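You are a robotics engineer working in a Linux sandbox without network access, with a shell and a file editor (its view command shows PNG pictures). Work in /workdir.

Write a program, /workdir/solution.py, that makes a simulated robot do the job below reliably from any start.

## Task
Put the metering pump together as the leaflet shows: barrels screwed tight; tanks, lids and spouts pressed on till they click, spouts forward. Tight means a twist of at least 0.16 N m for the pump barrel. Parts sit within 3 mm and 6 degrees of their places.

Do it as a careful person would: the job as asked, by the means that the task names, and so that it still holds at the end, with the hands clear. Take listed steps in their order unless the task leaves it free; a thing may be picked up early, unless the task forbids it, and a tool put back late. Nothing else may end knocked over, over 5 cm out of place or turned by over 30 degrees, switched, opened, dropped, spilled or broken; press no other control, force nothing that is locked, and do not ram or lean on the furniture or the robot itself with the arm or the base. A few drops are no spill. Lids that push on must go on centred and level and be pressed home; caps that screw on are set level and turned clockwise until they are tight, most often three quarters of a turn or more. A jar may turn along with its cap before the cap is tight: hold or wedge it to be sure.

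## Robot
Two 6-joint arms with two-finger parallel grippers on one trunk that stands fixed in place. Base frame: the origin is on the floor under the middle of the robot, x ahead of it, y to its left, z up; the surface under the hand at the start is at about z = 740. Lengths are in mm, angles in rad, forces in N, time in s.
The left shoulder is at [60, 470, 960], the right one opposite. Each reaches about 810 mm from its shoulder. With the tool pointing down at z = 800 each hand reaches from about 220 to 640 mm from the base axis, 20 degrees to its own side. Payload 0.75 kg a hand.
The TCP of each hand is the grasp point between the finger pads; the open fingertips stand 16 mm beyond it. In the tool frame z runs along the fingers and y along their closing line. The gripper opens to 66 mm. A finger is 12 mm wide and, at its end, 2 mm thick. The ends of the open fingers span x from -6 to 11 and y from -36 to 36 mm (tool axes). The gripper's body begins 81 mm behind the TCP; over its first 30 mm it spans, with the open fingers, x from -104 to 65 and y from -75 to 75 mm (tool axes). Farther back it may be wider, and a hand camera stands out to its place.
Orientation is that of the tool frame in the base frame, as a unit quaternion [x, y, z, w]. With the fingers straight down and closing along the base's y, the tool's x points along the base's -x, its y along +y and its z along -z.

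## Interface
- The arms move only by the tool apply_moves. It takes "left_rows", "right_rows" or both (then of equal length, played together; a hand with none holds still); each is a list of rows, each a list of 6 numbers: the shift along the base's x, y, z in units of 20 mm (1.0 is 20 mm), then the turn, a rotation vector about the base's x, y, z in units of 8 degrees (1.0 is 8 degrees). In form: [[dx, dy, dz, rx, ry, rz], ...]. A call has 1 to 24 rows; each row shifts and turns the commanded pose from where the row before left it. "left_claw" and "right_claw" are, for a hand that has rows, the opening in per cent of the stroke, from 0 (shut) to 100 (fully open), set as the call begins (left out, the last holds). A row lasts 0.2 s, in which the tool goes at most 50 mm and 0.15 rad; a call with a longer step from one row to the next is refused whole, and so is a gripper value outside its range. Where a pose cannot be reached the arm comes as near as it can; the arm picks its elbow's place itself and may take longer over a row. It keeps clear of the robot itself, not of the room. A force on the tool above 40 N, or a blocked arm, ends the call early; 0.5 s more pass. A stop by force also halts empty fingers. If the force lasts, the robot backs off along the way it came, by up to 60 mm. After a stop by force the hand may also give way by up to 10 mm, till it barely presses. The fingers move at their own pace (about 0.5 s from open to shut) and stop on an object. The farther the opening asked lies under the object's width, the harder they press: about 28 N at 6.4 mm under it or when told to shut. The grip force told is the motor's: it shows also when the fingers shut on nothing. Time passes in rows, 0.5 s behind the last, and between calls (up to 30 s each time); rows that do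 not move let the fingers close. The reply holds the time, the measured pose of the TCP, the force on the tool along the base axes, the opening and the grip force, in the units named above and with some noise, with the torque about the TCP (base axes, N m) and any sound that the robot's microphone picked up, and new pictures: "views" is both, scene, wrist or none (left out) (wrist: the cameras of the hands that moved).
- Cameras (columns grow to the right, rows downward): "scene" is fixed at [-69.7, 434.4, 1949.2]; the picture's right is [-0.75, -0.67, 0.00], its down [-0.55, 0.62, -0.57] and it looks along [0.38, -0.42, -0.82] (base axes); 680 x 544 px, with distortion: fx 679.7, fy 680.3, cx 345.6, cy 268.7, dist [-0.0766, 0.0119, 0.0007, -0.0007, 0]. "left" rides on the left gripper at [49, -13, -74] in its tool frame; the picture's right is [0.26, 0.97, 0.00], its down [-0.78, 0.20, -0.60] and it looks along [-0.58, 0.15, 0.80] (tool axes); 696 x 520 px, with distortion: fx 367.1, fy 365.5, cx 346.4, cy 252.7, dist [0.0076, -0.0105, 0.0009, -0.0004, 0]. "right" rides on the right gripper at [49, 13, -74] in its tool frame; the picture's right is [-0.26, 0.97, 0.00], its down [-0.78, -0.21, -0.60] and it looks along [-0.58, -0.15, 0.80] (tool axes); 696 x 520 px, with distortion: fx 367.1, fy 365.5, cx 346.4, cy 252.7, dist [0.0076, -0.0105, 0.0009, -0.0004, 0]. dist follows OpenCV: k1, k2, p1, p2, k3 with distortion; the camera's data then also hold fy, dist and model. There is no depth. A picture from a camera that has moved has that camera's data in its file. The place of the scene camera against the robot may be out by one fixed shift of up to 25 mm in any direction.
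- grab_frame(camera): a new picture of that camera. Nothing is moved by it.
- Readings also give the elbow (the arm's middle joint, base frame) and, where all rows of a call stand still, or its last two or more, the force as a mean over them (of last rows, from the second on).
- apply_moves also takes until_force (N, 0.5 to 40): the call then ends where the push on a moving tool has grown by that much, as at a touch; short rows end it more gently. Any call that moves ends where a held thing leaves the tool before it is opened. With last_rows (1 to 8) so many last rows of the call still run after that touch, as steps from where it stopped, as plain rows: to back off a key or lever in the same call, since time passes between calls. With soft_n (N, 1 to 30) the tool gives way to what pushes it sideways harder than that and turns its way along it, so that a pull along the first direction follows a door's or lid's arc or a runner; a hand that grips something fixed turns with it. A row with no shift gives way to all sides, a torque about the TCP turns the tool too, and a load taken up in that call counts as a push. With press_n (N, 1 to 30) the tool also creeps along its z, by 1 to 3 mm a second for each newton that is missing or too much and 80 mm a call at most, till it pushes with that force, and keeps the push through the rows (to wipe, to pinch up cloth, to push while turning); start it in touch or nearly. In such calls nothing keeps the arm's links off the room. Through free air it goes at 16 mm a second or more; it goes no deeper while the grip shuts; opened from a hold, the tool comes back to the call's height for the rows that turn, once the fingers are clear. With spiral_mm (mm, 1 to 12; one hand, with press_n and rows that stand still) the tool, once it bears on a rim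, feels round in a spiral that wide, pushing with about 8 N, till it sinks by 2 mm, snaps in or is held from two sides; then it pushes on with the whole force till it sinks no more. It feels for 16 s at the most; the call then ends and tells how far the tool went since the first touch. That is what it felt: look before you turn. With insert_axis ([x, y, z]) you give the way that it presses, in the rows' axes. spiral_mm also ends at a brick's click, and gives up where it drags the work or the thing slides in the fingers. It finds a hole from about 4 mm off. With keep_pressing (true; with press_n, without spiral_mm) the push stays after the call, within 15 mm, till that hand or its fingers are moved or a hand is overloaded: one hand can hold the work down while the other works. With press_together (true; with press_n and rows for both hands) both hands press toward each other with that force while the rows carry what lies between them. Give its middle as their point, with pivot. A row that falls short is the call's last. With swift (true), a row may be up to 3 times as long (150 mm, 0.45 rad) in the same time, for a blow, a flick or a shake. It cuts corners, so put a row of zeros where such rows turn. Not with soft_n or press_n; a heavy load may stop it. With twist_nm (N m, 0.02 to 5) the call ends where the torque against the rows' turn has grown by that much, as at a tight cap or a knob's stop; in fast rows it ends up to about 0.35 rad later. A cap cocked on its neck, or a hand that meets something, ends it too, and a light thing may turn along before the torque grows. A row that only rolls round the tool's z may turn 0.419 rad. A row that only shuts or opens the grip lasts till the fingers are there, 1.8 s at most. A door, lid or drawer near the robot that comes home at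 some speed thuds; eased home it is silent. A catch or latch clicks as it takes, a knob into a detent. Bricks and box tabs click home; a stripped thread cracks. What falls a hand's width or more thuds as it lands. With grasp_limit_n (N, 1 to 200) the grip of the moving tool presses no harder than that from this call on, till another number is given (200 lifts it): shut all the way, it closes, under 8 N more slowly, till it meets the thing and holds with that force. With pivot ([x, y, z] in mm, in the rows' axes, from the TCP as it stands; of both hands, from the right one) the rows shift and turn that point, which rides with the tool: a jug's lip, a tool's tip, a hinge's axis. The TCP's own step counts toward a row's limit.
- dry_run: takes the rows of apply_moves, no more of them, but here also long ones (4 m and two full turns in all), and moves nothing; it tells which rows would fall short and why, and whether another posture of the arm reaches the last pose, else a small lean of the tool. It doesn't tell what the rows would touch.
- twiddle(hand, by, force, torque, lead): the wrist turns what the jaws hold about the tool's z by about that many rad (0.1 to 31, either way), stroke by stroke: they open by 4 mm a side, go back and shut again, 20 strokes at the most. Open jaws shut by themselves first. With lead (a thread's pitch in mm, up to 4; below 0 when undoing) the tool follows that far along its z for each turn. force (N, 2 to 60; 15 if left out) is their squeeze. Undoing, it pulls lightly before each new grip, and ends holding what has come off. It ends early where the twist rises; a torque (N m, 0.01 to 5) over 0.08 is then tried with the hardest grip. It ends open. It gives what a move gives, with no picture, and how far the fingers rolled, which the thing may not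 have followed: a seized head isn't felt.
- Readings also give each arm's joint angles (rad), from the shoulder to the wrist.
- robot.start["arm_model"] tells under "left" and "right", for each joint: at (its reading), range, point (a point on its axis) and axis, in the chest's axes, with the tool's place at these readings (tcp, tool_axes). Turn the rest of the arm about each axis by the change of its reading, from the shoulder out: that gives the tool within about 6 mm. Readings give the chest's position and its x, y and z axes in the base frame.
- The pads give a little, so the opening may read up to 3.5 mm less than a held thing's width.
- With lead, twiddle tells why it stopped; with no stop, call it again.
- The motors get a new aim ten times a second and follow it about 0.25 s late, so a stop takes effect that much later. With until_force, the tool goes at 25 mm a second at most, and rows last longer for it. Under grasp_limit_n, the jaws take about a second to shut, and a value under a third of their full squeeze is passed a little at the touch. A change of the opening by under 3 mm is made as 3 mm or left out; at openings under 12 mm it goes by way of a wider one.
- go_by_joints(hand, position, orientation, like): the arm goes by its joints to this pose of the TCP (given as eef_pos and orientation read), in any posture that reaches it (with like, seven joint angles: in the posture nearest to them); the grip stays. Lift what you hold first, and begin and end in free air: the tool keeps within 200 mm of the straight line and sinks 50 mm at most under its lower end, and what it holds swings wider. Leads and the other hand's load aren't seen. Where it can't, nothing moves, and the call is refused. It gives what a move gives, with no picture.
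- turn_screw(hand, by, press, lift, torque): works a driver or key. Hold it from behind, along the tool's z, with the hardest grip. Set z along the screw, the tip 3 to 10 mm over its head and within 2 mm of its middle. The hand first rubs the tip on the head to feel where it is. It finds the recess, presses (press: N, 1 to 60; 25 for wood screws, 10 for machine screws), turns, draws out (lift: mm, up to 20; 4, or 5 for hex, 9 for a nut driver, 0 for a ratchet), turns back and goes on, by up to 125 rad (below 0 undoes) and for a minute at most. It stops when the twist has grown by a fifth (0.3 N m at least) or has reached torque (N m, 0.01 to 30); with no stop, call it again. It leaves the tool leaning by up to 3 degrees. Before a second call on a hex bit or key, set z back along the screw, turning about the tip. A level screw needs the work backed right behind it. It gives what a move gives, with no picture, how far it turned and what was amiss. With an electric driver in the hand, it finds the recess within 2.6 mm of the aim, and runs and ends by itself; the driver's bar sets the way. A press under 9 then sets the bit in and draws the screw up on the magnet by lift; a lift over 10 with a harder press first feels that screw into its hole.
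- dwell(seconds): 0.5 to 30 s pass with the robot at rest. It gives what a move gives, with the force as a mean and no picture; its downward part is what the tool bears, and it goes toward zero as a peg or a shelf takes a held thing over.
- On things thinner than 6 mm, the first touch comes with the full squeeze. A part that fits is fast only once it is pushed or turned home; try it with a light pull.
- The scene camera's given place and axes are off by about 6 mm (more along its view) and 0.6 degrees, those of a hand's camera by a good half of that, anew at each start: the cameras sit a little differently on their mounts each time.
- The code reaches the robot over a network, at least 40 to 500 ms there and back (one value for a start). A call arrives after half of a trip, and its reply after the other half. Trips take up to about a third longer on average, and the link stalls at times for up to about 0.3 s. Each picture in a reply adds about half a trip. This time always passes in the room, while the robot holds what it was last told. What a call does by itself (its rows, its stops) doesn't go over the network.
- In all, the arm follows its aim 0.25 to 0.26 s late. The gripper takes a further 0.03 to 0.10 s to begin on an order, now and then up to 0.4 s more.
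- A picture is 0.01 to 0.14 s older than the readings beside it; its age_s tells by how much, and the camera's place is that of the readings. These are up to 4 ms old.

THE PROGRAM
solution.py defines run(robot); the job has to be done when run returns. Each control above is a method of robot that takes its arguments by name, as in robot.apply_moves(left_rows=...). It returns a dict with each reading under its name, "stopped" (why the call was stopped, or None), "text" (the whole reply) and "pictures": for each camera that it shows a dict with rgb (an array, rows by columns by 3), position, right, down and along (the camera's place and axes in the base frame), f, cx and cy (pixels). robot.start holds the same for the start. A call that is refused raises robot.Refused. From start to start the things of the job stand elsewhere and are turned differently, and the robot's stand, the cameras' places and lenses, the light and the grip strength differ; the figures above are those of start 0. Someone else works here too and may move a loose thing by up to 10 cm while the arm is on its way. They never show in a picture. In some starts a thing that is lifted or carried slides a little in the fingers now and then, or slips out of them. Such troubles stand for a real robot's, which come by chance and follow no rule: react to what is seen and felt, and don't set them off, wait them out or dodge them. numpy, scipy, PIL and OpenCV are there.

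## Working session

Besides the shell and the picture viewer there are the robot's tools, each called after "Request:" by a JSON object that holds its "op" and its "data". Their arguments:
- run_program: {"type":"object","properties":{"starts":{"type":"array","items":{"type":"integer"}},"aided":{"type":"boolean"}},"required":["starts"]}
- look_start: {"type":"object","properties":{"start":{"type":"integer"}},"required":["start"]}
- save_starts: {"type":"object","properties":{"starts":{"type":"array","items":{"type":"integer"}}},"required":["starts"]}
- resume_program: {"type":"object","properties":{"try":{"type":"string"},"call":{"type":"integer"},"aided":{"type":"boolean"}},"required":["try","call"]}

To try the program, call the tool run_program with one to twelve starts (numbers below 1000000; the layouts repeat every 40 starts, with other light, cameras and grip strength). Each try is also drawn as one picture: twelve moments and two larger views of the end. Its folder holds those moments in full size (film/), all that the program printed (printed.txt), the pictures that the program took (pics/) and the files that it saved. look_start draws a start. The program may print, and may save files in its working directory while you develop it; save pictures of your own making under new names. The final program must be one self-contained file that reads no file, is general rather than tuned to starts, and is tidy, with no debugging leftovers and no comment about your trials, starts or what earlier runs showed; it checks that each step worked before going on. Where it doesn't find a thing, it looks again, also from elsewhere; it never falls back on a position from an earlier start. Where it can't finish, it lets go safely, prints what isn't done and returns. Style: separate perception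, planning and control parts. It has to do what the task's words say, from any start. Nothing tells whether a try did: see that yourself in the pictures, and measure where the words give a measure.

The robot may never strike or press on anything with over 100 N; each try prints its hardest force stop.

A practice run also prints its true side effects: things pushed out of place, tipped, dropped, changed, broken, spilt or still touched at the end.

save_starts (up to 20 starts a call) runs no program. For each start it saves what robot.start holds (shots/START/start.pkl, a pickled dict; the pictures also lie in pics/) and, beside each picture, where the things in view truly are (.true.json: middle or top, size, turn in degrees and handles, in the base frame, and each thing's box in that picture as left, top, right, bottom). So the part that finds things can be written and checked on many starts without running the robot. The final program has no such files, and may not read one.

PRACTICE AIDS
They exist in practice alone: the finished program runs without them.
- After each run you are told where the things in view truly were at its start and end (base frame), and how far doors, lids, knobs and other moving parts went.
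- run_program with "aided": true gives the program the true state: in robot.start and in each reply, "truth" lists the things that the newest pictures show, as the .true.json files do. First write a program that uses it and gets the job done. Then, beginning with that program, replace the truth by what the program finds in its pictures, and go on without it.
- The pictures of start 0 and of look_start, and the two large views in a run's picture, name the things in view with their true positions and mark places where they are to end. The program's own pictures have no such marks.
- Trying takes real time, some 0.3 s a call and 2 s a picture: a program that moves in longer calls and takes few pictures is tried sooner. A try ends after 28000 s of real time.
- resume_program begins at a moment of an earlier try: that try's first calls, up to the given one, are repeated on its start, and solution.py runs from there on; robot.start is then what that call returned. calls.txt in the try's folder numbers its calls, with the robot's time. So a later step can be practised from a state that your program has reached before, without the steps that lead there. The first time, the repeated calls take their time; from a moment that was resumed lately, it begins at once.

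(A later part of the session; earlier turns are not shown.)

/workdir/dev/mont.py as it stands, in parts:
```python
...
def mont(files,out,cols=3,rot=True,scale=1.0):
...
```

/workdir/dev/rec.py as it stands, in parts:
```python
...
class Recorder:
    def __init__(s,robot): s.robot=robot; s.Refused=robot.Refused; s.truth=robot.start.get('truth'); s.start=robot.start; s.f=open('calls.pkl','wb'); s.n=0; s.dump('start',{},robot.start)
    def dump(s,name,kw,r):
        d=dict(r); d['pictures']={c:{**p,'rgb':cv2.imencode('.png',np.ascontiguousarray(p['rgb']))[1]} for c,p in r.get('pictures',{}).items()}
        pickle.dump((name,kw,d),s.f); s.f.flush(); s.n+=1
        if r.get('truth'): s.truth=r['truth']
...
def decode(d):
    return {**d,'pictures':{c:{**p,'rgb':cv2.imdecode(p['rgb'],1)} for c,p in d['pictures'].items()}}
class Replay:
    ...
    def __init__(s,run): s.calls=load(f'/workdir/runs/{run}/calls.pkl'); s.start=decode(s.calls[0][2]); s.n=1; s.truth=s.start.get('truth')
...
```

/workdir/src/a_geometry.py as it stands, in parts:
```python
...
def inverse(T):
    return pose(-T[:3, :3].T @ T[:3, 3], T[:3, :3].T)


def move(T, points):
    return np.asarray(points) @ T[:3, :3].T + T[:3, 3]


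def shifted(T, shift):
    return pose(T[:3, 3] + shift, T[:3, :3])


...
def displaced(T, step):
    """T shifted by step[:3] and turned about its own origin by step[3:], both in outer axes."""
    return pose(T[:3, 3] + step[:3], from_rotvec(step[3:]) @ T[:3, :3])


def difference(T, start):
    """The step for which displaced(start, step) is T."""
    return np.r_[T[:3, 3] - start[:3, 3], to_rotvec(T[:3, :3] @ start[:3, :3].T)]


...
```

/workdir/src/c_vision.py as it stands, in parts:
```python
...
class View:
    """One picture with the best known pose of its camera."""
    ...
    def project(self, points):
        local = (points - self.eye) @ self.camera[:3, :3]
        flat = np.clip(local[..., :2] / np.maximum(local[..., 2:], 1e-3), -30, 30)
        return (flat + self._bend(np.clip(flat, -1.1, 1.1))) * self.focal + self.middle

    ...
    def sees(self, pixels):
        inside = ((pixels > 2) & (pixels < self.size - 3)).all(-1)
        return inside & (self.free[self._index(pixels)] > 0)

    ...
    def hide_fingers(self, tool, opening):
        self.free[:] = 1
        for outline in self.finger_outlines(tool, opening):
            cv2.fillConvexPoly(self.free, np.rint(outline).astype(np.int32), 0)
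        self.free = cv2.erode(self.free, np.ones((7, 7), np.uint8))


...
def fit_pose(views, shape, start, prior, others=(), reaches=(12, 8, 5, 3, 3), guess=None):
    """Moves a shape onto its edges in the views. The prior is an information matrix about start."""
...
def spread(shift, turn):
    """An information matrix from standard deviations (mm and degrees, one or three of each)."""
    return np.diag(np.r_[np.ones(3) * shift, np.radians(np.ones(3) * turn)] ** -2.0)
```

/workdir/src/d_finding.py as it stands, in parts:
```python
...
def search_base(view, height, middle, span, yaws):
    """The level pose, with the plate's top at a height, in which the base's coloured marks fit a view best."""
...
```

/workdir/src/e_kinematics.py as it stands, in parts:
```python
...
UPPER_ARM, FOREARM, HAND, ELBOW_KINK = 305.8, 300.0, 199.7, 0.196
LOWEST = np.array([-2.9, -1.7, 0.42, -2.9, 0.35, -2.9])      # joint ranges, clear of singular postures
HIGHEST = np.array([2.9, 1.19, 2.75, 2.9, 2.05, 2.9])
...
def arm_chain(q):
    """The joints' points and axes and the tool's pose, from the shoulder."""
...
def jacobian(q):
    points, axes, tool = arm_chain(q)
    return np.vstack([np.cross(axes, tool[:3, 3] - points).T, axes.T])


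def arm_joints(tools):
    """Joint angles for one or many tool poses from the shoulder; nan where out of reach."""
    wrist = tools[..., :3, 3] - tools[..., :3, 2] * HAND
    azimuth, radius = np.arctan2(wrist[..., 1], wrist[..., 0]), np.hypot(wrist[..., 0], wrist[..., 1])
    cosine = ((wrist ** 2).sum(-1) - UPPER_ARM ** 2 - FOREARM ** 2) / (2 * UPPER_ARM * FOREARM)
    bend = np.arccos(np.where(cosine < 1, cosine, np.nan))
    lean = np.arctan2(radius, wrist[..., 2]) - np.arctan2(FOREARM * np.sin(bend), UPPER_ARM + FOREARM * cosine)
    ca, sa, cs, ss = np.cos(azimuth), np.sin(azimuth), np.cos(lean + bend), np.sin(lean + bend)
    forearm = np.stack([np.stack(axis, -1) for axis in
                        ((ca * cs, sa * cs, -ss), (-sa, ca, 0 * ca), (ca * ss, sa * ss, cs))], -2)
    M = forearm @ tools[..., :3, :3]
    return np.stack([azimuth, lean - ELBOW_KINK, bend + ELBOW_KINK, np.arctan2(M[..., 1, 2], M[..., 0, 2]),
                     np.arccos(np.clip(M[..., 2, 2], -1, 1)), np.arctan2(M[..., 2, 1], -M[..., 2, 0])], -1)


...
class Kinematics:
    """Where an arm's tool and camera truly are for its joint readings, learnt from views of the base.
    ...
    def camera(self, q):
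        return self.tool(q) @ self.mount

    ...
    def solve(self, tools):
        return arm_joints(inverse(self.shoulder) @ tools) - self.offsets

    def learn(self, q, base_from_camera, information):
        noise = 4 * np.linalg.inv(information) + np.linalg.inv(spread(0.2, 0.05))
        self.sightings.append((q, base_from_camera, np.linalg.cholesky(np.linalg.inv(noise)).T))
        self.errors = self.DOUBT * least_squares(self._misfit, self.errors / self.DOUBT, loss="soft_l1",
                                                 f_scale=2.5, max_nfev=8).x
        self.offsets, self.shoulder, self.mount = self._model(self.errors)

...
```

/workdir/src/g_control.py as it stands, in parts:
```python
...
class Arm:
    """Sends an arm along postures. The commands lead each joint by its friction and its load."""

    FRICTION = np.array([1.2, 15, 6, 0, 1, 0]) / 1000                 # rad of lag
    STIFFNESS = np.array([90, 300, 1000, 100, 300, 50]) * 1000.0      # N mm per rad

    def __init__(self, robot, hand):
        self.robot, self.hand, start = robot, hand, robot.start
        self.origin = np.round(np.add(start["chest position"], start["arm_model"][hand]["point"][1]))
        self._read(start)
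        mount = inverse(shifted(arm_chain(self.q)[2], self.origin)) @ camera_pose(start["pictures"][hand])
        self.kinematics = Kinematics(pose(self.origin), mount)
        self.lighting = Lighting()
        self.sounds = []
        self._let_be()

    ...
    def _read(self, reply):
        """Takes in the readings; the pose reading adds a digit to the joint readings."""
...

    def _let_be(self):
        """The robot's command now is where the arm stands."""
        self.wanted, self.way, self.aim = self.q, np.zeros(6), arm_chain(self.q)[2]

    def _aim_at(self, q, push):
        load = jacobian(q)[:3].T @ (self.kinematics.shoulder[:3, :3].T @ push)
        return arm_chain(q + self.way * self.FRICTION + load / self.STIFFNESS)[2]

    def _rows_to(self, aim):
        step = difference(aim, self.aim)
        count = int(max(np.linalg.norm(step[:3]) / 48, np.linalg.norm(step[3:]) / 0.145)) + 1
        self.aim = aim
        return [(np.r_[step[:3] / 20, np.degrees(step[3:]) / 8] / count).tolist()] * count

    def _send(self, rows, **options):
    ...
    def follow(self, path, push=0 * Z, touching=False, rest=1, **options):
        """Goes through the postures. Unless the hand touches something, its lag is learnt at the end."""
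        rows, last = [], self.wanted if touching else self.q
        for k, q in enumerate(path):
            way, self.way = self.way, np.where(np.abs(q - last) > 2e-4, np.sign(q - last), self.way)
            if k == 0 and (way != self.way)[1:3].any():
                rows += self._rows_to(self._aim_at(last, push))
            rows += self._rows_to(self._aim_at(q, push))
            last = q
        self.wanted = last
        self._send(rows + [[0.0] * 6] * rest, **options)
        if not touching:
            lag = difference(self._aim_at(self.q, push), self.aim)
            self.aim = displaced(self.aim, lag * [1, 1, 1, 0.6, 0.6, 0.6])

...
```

View /tmp/m.png

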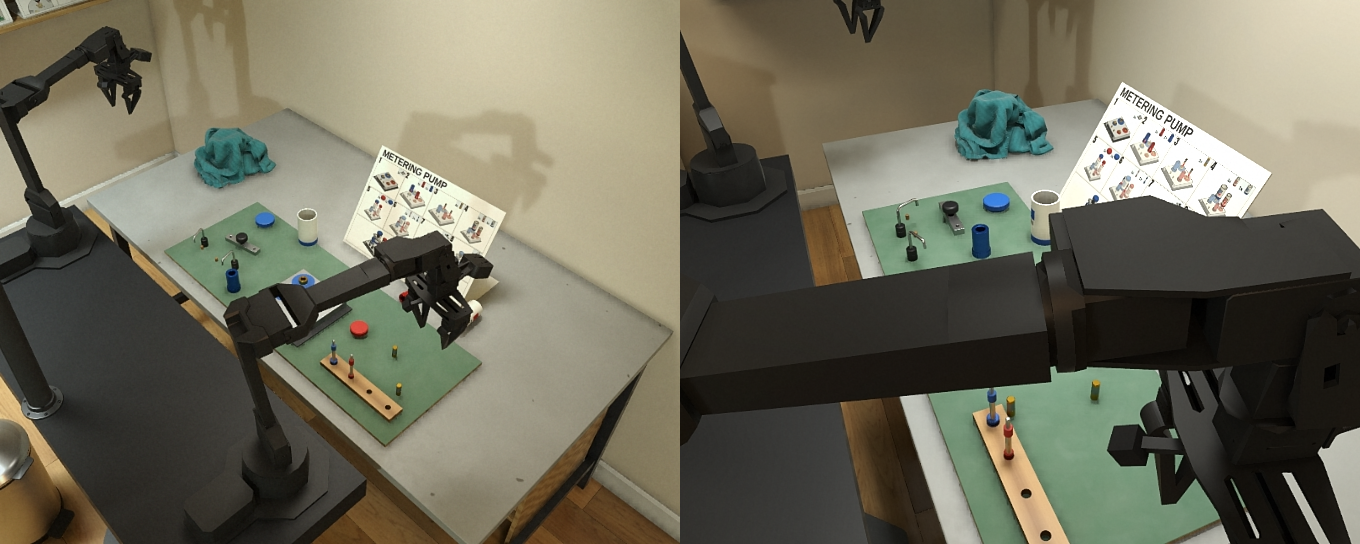

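```bash
cd /workdir/dev; cat > an8.py <<'EOF'
from rec import *
from g_control import *
np.set_printoptions(precision=1)
def torque(q):
    P,A,T=arm_chain(q)
    masses=[(1,0.8,(P[1]+P[2]*2)/3),(2,0.75,P[2]*.4+P[3]*.6),(5,0.75,move(T,[-5,0,-120]))]
    return np.array([sum(A[j]@np.cross(c-P[j],[0,0,-9.81*m])/1000 for k,m,c in masses if k>=j) for j in range(6)])
def trace(run,h):
    R=Replay(run); a=Arm(R,h); aim=a.aim; out=[]; last=None
    for n,k,d in R.calls[1:]:
        if h+'_rows' not in k: continue
        if 'reach' in d['text']: break
        aims=[aim]
        for r in k[h+'_rows']: aim=displaced(aim,np.r_[np.array(r[:3])*20,np.radians(r[3:])*8]); aims.append(aim)
        q0=a.q; a._read(d); rows=np.array(k[h+'_rows']); still=int((np.abs(rows).sum(1)==0).sum())
        if still==len(rows):
            if last is not None: out.append((a.q,last,difference(aim,arm_chain(a.q)[2]),'look'))
            last=None
        else:
            last=a.q-q0
            out.append((a.q,last,difference(aim,arm_chain(a.q)[2]),'still' if still else 'move'))
    return out
for run in (5,4,6,8,10,13):
  for h in('left','right'):
    o=[x for x in trace(f'010_start{run}',h) if x[3]!='move' and (np.abs(x[1][1:3])>0.004).all()]
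    if len(o)<15: continue
    A=[];b=[]
    for q,dq,e,kind in o:
        J=jacobian(q)[:3]/1000; t=torque(q); w=np.tanh(dq/0.002); lk=kind=='look'
        A.append(np.c_[np.eye(3),J[:,0]*w[0],J[:,1]*t[1],J[:,1]*w[1],J[:,1]*w[1]*abs(t[1]),J[:,2]*t[2],J[:,2]*w[2],J[:,2]*w[2]*abs(t[2]),J[:,4]*w[4],J[:,3]*w[3]]); b.append(e[:3])
    A=np.vstack(A);b=np.concatenate(b); W=np.ones(len(b))
    for it in range(8):
        x=np.linalg.solve((A.T*W)@A+np.eye(A.shape[1])*0.003,(A.T*W)@b); r=b-A@x; W=1/(1+(r/1.)**2)
    print(run,h,len(o),x,'mad',np.median(np.abs(r.reshape(-1,3)),0).round(2).tolist(),'tau',np.mean([torque(k[0]) for k in o],0)[1:3])
EOF
python3 an8.py
```

```text
5 left 33 [-0.7  0.9 -5.4  1.7 -3.1  7.6  1.6 -1.8  5.7  0.7  3.7  1.3] mad [0.3, 0.28, 0.27] tau [5.1 3.4]
5 right 31 [  0.1  -1.  -12.3   2.   -3.4   7.6   1.6  -1.6   6.8   0.3   3.    2.6] mad [0.25, 0.32, 0.32] tau [6.8 3.4]
4 left 32 [-0.1  0.1 -6.8  2.2 -3.2 10.2  1.4 -1.4 10.3 -1.1  2.3  2.5] mad [0.38, 0.32, 0.38] tau [5.9 3.4]
4 right 38 [ -0.5   0.7 -10.    2.9  -3.6   4.3   1.9  -1.9   1.6   1.    1.    2.7] mad [0.57, 0.29, 0.39] tau [7.5 3.6]
6 left 34 [ 0.8 -0.2 -8.3  2.1 -3.3  6.   1.8 -0.9  5.1  0.7  2.3  2.9] mad [0.33, 0.36, 0.41] tau [7.5 3.6]
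6 right 15 [ 0.6  0.4 -5.1  3.9 -3.2  7.2  1.6 -0.8  1.4  1.4  3.5  3.8] mad [0.34, 0.27, 0.26] tau [6.6 3.6]
8 left 26 [-0.4 -0.8 -3.1  2.4 -3.1 11.2  1.2 -0.6  4.2  0.6  3.3  0.9] mad [0.42, 0.32, 0.52] tau [8.1 3.7]
10 left 30 [ -0.4   1.3 -13.9   1.5  -3.4  11.5   1.3  -1.8  -2.1   2.7   2.5  -0.2] mad [0.54, 0.4, 0.44] tau [7.7 3.6]
13 left 28 [-0.6 -1.  -9.2  1.8 -3.3  6.9  1.8 -2.3 -0.7  2.3  3.5  2.2] mad [0.33, 0.37, 0.39] tau [4.7 3.4]
```

```bash
cd /workdir; python3 - <<'EOF'
p='/workdir/src/g_control.py'; s=open(p).read()
a=s.index("    FRICTION = np.array"); b=s.index("    def __init__(self, robot, hand)")
s=s[:a]+'''    STIFFNESS = np.array([90, 300, 700, 100, 300, 50]) * 1000.0       # N mm per rad
    FRICTION = np.array([2, 7.5, 5, 2, 3, 2]) / 1000                  # rad of lag without a load
    GEAR_LOSS = np.array([0, 0.48, 0.6, 0, 0, 0])                     # more lag, as a share of the sag

'''+s[b:]
a=s.index("    def _let_be(self)"); b=s.index("    def _rows_to")
s=s[:a]+'''    def _let_be(self):
        """The robot's command now is the one that holds the arm where it stands."""
        self.wanted, self.way = self.q, np.zeros(6)
        self.aim = self._aim_at(self.q, 0 * Z)

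    def _aim_at(self, q, push):
        sag = weight_torques(q) / self.STIFFNESS
        load = jacobian(q)[:3].T @ (self.kinematics.shoulder[:3, :3].T @ push) / self.STIFFNESS
        return arm_chain(q - sag + load + self.way * (self.FRICTION + self.GEAR_LOSS * np.abs(sag)))[2]

'''+s[b:]
a=s.index("        rows, last = [], self.wanted"); b=s.index("        self._send(rows + [[0.0]")
s=s[:a]+'''        rows, reached = [], self.wanted if touching else self.q
        for k, q in enumerate(path):
            back = ((q - reached) * self.way <= 0) & (np.abs(q - reached) > 1e-3)
            self.way = np.where(back, np.sign(q - reached), self.way)
            if k == 0 and back[1:3].any():
                rows += self._rows_to(self._aim_at(reached, push))
            rows += self._rows_to(self._aim_at(q, push))
            reached = np.where((q - reached) * self.way > 0, q, reached)
        self.wanted = path[-1]
'''+s[b:]
open(p,'w').write(s)
p='/workdir/src/e_kinematics.py'; s=open(p).read()
s=s.replace("LOWEST = np.array([-2.9, -1.7, 0.42,","LOWEST = np.array([-2.9, -1.7, 0.54,")
s=s.replace('''def arm_joints(tools):''','''def weight_torques(q):
    """What the arm's own weight puts on each joint (N mm)."""
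    points, axes, tool = arm_chain(q)
    torques = np.zeros(6)
    for joints, weight, centre in ((2, 7.85, points[2] * 2 / 3), (3, 7.36, 0.4 * points[2] + 0.6 * points[3]),
                                   (6, 7.36, move(tool, [-5, 0, -120]))):
        torques[:joints] -= weight * np.cross(axes, centre - points)[:joints, 2]
    return torques


def arm_joints(tools):''')
open(p,'w').write(s)
EOF
cat > dev/views1.py <<'EOF'
from rec import *
from util import draw,mont,json
from g_control import *
def get(run):
    "views of an exp7 run with final calibration; truth in the base's frame"
    C=load(f'/workdir/runs/{run}/calls.pkl'); tags=load(f'/workdir/runs/{run}/views.pkl'); R=Replay(run); arms={h:Arm(R,h) for h in('left','right')}
    truth={}
    for n,k,d in C:
        for t in d.get('truth') or []: truth.setdefault((t['name'],round(t['centre'][0]/8),round(t['centre'][1]/8)),t)
    Bt=np.array([t['centre'] for t in truth.values() if t['name']=='pump base'][0]); Bt[2]=750
    for a in arms.values(): a.kinematics=Kinematics(shifted(a.kinematics.shoulder,-Bt),a.kinematics.mount)
    views=[]
    for t in tags:
        a=arms[t['hand']]; v=View(decode(C[t['n']][2])['pictures'][a.hand],a.kinematics.camera(t['q']),a.lighting); v.hide_fingers(a.kinematics.tool(t['q']),t['opening']); v.arm,v.posture,v.tag=a,t['q'],t['tag']; views.append(v)
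        if t['tag']=='base':
            s,T=search_base(v,30,np.zeros(2),90,np.radians(np.arange(-12,13,3))); f=fit_pose([v],BASE,T,spread(30,8),[(BOARD,T)],(25,16,10,6,4,3,3))
            if f.share>0.6: a.kinematics.learn(t['q'],inverse(v.camera)@f.pose,f.information)
    for v in views:
        v.camera=v.arm.kinematics.camera(v.posture); v.hide_fingers(v.arm.kinematics.tool(v.posture),66); v.hand=v.arm.hand; v.kin=v.arm.kinematics; del v.arm
    T=[{**t,'c':np.array(t['centre'])-Bt} for t in truth.values()]
    return views,T
if __name__=='__main__':
    for k in (5,4,6,8): pickle.dump(get(f'010_start{k}'),open(f'/tmp/v{k}.pkl','wb'))
    views,T=pickle.load(open('/tmp/v5.pkl','rb'))
    ims=[]
    for t in T:
        if t['name'] not in('yoke','spout','piston','strainer','tank lid'): continue
        vs=sorted([v for v in views if v.tag==t['name'] and v.sees(v.project(t['c']))],key=lambda v:np.linalg.norm(v.project(t['c'])-[346,132]))[:1]
        for v in vs:
            p=v.project(t['c']).astype(int); im=cv2.getRectSubPix((255*(v.rgb[:,:,::-1]/255)**0.7).astype(np.uint8),(170,190),tuple(p.astype(float))); ims.append(im)
    mont(ims[:8],'/tmp/m.png',4,True,2.3)
EOF
cd dev; python3 views1.py
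```

```text
(no output)
```

View /tmp/m.png

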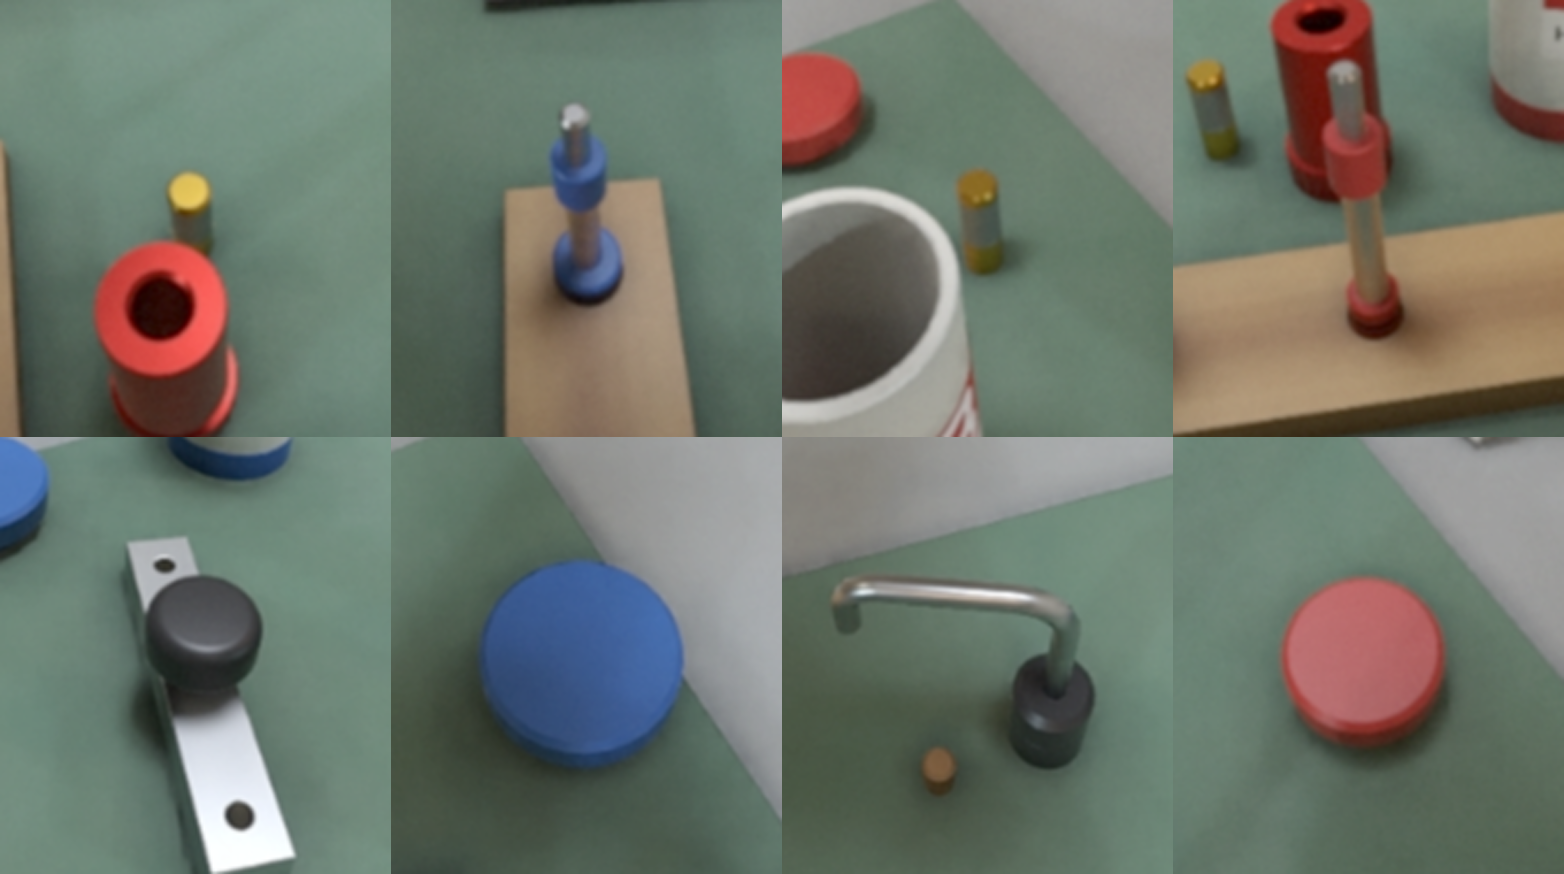

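```bash
cd /workdir && ls -la . src dev && wc -l src/*.py
```

```text
.:
total 40
drwxr-xr-x  8 agent agent 4096 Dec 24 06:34 .
drwxr-xr-x 22 root  root  4096 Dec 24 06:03 ..
drwxr-xr-x  3 agent agent 4096 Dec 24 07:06 dev
drwxr-xr-x  2 agent agent 4096 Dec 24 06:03 pics
drwxr-xr-x 17 agent agent 4096 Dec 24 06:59 runs
drwxr-xr-x 42 agent agent 4096 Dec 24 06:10 shots
-rw-r--r--  1 agent agent 3898 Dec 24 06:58 solution.py
drwxr-xr-x  3 agent agent 4096 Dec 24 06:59 src
drwxr-xr-x  3 agent agent 4096 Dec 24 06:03 start0

dev:
total 144
drwxr-xr-x 3 agent agent 4096 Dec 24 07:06 .
drwxr-xr-x 8 agent agent 4096 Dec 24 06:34 ..
drwxr-xr-x 2 agent agent 4096 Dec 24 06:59 __pycache__
-rw-r--r-- 1 agent agent  716 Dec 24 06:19 an1.py
-rw-r--r-- 1 agent agent  534 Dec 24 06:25 an2.py
-rw-r--r-- 1 agent agent  678 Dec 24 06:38 an3.py
-rw-r--r-- 1 agent agent  708 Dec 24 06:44 an4.py
-rw-r--r-- 1 agent agent  654 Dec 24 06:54 an5.py
-rw-r--r-- 1 agent agent 1632 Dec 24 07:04 an6.py
-rw-r--r-- 1 agent agent  658 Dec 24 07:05 an7.py
-rw-r--r-- 1 agent agent 1837 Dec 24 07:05 an8.py
-rw-r--r-- 1 agent agent 2295 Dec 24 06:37 arm1.py
-rw-r--r-- 1 agent agent 2164 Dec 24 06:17 ba0.py
-rw-r--r-- 1 agent agent 1954 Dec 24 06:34 base1.py
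-rw-r--r-- 1 agent agent 1014 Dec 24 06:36 base2.py
-rw-r--r-- 1 agent agent 1264 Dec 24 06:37 base3.py
-rw-r--r-- 1 agent agent  452 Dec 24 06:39 crop1.py
-rw-r--r-- 1 agent agent  374 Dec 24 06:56 crop2.py
-rw-r--r-- 1 agent agent 2076 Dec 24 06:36 dims.py
-rw-r--r-- 1 agent agent 1449 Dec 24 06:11 exp1.py
-rw-r--r-- 1 agent agent  889 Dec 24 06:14 exp2.py
-rw-r--r-- 1 agent agent 1924 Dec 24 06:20 exp3.py
-rw-r--r-- 1 agent agent  494 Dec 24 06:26 exp4.py
-rw-r--r-- 1 agent agent 1696 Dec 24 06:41 exp5.py
-rw-r--r-- 1 agent agent 1400 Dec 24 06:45 exp6.py
-rw-r--r-- 1 agent agent 3898 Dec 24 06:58 exp7.py
-rw-r--r-- 1 agent agent 3372 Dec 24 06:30 fingfit.py
-rw-r--r-- 1 agent agent 1873 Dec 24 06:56 hull1.py
-rw-r--r-- 1 agent agent 4837 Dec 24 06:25 kin0.py
-rw-r--r-- 1 agent agent  818 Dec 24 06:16 mont.py
-rw-r--r-- 1 agent agent 1220 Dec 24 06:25 plot.py
-rw-r--r-- 1 agent agent 1669 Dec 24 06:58 rec.py
-rw-r--r-- 1 agent agent  538 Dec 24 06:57 t_base.py
-rw-r--r-- 1 agent agent 1254 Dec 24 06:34 util.py
-rw-r--r-- 1 agent agent 2117 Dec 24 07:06 views1.py

src:
total 68
drwxr-xr-x 3 agent agent  4096 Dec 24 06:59 .
drwxr-xr-x 8 agent agent  4096 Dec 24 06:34 ..
drwxr-xr-x 2 agent agent  4096 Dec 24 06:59 __pycache__
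-rw-r--r-- 1 agent agent  2563 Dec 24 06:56 a_geometry.py
-rw-r--r-- 1 agent agent  1008 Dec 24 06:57 b2_kit.py
-rw-r--r-- 1 agent agent  6212 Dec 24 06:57 b_shapes.py
-rw-r--r-- 1 agent agent 11183 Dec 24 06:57 c_vision.py
-rw-r--r-- 1 agent agent  1692 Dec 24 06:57 d_finding.py
-rw-r--r-- 1 agent agent  4740 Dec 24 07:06 e_kinematics.py
-rw-r--r-- 1 agent agent  7632 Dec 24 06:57 f_space.py
-rw-r--r-- 1 agent agent  5625 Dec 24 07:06 g_control.py
  100 src/a_geometry.py
   22 src/b2_kit.py
  107 src/b_shapes.py
  225 src/c_vision.py
   27 src/d_finding.py
  101 src/e_kinematics.py
  153 src/f_space.py
  112 src/g_control.py
  847 total
```

```bash
cd /workdir && cat src/a_geometry.py src/b_shapes.py src/b2_kit.py
```

```text
import itertools
import math
from dataclasses import dataclass, field

import cv2
import numpy as np
from scipy.optimize import least_squares
from scipy.spatial import ConvexHull
from scipy.spatial.transform import Rotation

# =============================================================================================
# Geometry
# =============================================================================================

X, Y, Z = np.eye(3)
DOWN = np.diag([-1.0, 1.0, -1.0])


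def unit(v):
    return v / (np.linalg.norm(v, axis=-1, keepdims=True) + 1e-12)


def rot_y(angle):
    c, s = math.cos(angle), math.sin(angle)
    return np.array([[c, 0, s], [0, 1, 0], [-s, 0, c]])


def rot_z(angle):
    c, s = math.cos(angle), math.sin(angle)
    return np.array([[c, -s, 0], [s, c, 0], [0, 0, 1]])


def from_rotvec(v):
    return cv2.Rodrigues(np.array(v, float))[0]


def to_rotvec(R):
    sine = np.array([R[2, 1] - R[1, 2], R[0, 2] - R[2, 0], R[1, 0] - R[0, 1]]) / 2
    angle = math.atan2(math.hypot(*sine), (R.trace() - 1) / 2)
    return sine / np.sinc(angle / math.pi) if angle < 3 else Rotation.from_matrix(R).as_rotvec()


def align(a, b):
    """The smallest rotation that takes direction a to direction b."""
    axis = np.cross(a, b)
    if np.linalg.norm(axis) < 1e-9:
        return np.eye(3) if a @ b > 0 else from_rotvec(unit(np.cross(a, [0.6, 0.8, 0])) * math.pi)
    return from_rotvec(unit(axis) * math.atan2(np.linalg.norm(axis), a @ b))


def wrap(angle):
    return (angle + math.pi) % (2 * math.pi) - math.pi


def pose(p=(0, 0, 0), R=None):
    T = np.eye(4)
    T[:3, 3] = p
    if R is not None:
        T[:3, :3] = R
    return T


def inverse(T):
    return pose(-T[:3, :3].T @ T[:3, 3], T[:3, :3].T)


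def move(T, points):
    return np.asarray(points) @ T[:3, :3].T + T[:3, 3]


def shifted(T, shift):
    return pose(T[:3, 3] + shift, T[:3, :3])


def turned(T, R, pivot):
    return pose(pivot + R @ (T[:3, 3] - pivot), R @ T[:3, :3])


def displaced(T, step):
    """T shifted by step[:3] and turned about its own origin by step[3:], both in outer axes."""
    return pose(T[:3, 3] + step[:3], from_rotvec(step[3:]) @ T[:3, :3])


def difference(T, start):
    """The step for which displaced(start, step) is T."""
    return np.r_[T[:3, 3] - start[:3, 3], to_rotvec(T[:3, :3] @ start[:3, :3].T)]


def tilt_of(T):
    return math.acos(min(1.0, max(-1.0, T[2, 2])))


def yaw_of(T):
    return math.atan2(T[1, 0] - T[0, 1], T[0, 0] + T[1, 1])


def ramp(x, low, high):
    return np.clip((x - low) / (high - low), 0, 1)


from a_geometry import *
# =============================================================================================
# The kit: shapes of the parts and their places on the pump base (mm)
# =============================================================================================

GREEN, BLUE, RED, BRASS, WOOD, GREY, WHITE, BLACK, UNKNOWN = range(9)


class Shape:
    """A union of cylinders (end, end, radius, material) and boxes (corner, corner, material)."""

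    def __init__(self, rods=(), boxes=()):
        self.foot = np.array([r[0] for r in rods], float).reshape(-1, 3)
        span = np.array([r[1] for r in rods], float).reshape(-1, 3) - self.foot
        self.axis, self.length = unit(span), np.linalg.norm(span, axis=1)
        self.radius = np.array([r[2] for r in rods], float)
        self.low = np.array([b[0] for b in boxes], float).reshape(-1, 3)
        self.high = np.array([b[1] for b in boxes], float).reshape(-1, 3)
        self.material = np.array([piece[-1] for piece in (*rods, *boxes)])
        self._sample_edges()
        self._sample_surface()
        ends = np.array([self.edge_points.min(0), self.edge_points.max(0)])
        self.centre, self.top = ends.mean(0), ends[1, 2]
        self.bound = np.linalg.norm(self.edge_points - self.centre, axis=1).max()

    def _sample_edges(self):
        """Points along the rims and box edges, and along the axes for the cylinders' flanks."""
        edges, flanks = [], []
        for k, (foot, axis, length, radius) in enumerate(
                zip(self.foot, self.axis, self.length, self.radius)):
            count = int(np.clip(radius * 4, 12, 72))
            angle = np.arange(count) * 2 * math.pi / count
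            out = np.c_[np.cos(angle), np.sin(angle), np.zeros(count)] @ align(Z, axis).T
            gap = 2 * math.pi * radius / count
            for height in (0, length) if length > 0.5 else (length,):
                edges += [(foot + axis * height + o * radius, np.cross(axis, o) * gap, k) for o in out]
            count = int(length / 2)
            flanks += [(foot + axis * length * (i + 0.5) / count, axis * length / count, k)
                       for i in range(count)]
        for k, (low, high) in enumerate(zip(self.low, self.high), len(self.foot)):
            for along, a, b in itertools.product(range(3), (0, 1), (0, 1)):
                count = int(np.clip((high - low)[along] / 2.5, 1, 50))
                step = np.eye(3)[along] * (high - low) / count
                start = low + np.roll([0, a, b], along) * (high - low)
                edges += [(start + step * (i + 0.5), step, k) for i in range(count)]
        self.edge_points, self.edge_steps, self.edge_pieces = map(np.array, zip(*edges))
        self.flanks = tuple(map(np.array, zip(*flanks))) if flanks else None

    def _sample_surface(self):
        """Points all over the cylinders and along the boxes' edges."""
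        points = [self.edge_points[self.edge_pieces >= len(self.foot)]]
        for foot, axis, length, radius in zip(self.foot, self.axis, self.length, self.radius):
            rings = [(radius, height) for height in np.linspace(0, length, int(length / 6) + 2)]
            rings += itertools.product(np.arange(radius - 6, 0, -6), (0, length))
            for size, height in rings:
                angle = np.linspace(0, 2 * math.pi, int(size) + 5, endpoint=False)
                ring = np.c_[np.cos(angle), np.sin(angle), 0 * angle] * size
                points.append(foot + axis * height + ring @ align(Z, axis).T)
        points = np.vstack(points)
        self.surface = points[self.distance(points) > -0.5]

    def edges(self, eye):
        """Points that may lie on an outline seen from the eye, their tangents and their pieces."""
        if self.flanks is None:
            return self.edge_points, self.edge_steps, self.edge_pieces
        centre, step, piece = self.flanks
        axis, radius = self.axis[piece], self.radius[piece, None]
        out = eye - centre
        out -= axis * (out * axis).sum(1, keepdims=True)
        ratio = np.minimum(radius / (np.linalg.norm(out, axis=1, keepdims=True) + 1e-9), 1)
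        middle = centre + unit(out) * radius * ratio
        side = np.cross(axis, unit(out)) * radius * np.sqrt(1 - ratio ** 2)
        return (np.vstack([self.edge_points, middle + side, middle - side]),
                np.vstack([self.edge_steps, step, step]), np.r_[self.edge_pieces, piece, piece])

    def cast(self, eye, rays):
        """How far each unit ray goes to the shape (inf if it misses), and the piece that it hits."""
        start = eye - self.foot
        start_along = (start * self.axis).sum(1)
        ray_along = rays @ self.axis.T + 1e-12
        a = np.maximum(1 - ray_along ** 2, 1e-12)
        b = rays @ start.T - ray_along * start_along
        c = (start ** 2).sum(1) - start_along ** 2 - self.radius ** 2
        root = np.sqrt(np.maximum(b * b - a * c, 0))
        caps = -start_along / ray_along, (self.length - start_along) / ray_along
        slabs = [(corner - eye) / (rays[:, None] + 1e-12) for corner in (self.low, self.high)]
        enter = np.hstack([np.maximum((-b - root) / a, np.minimum(*caps)), np.minimum(*slabs).max(2)])
        leave = np.hstack([np.minimum((-b + root) / a, np.maximum(*caps)), np.maximum(*slabs).min(2)])
        enter[(enter >= leave) | (enter < 0)] = np.inf
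        return enter.min(1), enter.argmin(1)

    def distance(self, points):
        """Signed distance of each point from the shape."""
        start = points[:, None] - self.foot
        along = (start * self.axis).sum(2)
        rods = np.stack([np.sqrt(np.maximum((start ** 2).sum(2) - along ** 2, 0)) - self.radius,
                         np.abs(along - self.length / 2) - self.length / 2], 2)
        boxes = np.maximum(self.low - points[:, None], points[:, None] - self.high)
        return np.hstack([np.linalg.norm(np.maximum(d, 0), axis=2) + np.minimum(d.max(2), 0)
                          for d in (rods, boxes)]).min(1)


def stack(sections, at=(0, 0)):
    """Upright cylinders (bottom, top, radius, material) on one axis."""
    return [((*at, bottom), (*at, top), radius, material) for bottom, top, radius, material in sections]


from b_shapes import *

PLATE_TOP, TABLE_TOP = 30.0, -10.0
SIDES = {BLUE: 1, RED: -1}
BOSS, SPIGOT, NIPPLE = np.array([-18.0, 45.0]), np.array([52.0, 45.0]), np.array([-68.0, 20.5])


def base_shape():
    rods = []
    for colour, boss_mark, boss, spigot_mark, spigot in ((BLUE, 21.3, 11.8, 30.8, 11.55), (RED, 19.3, 9.95, 24.75, 9.8)):
        side = [1, SIDES[colour]]
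        rods += stack([(30, 30.1, boss_mark, colour), (30, 39.5, boss, BRASS)], BOSS * side)
        rods += stack([(30, 30.1, spigot_mark, colour), (30, 40.7, spigot, BRASS)], SPIGOT * side)
        rods += stack([(30, 40, 3.9, BRASS)], NIPPLE * side)
    return Shape(rods, [((-83.6, -83.4, 6.6), (86.3, 83.4, 30), GREY), ((-95, -100, 0), (95, 100, 6.6), BLACK)])


BASE = base_shape()
BOARD = Shape(boxes=[((-135, -440, TABLE_TOP), (205, 440, 0), GREEN)])
TABLE = Shape(boxes=[((-400, -900, TABLE_TOP - 30), (600, 900, TABLE_TOP), GREY)])
LEAFLET = Shape(boxes=[((0, -210, 0), (2, 210, 282), WHITE)])
LEAFLET_LEAN = math.radians(20)
```

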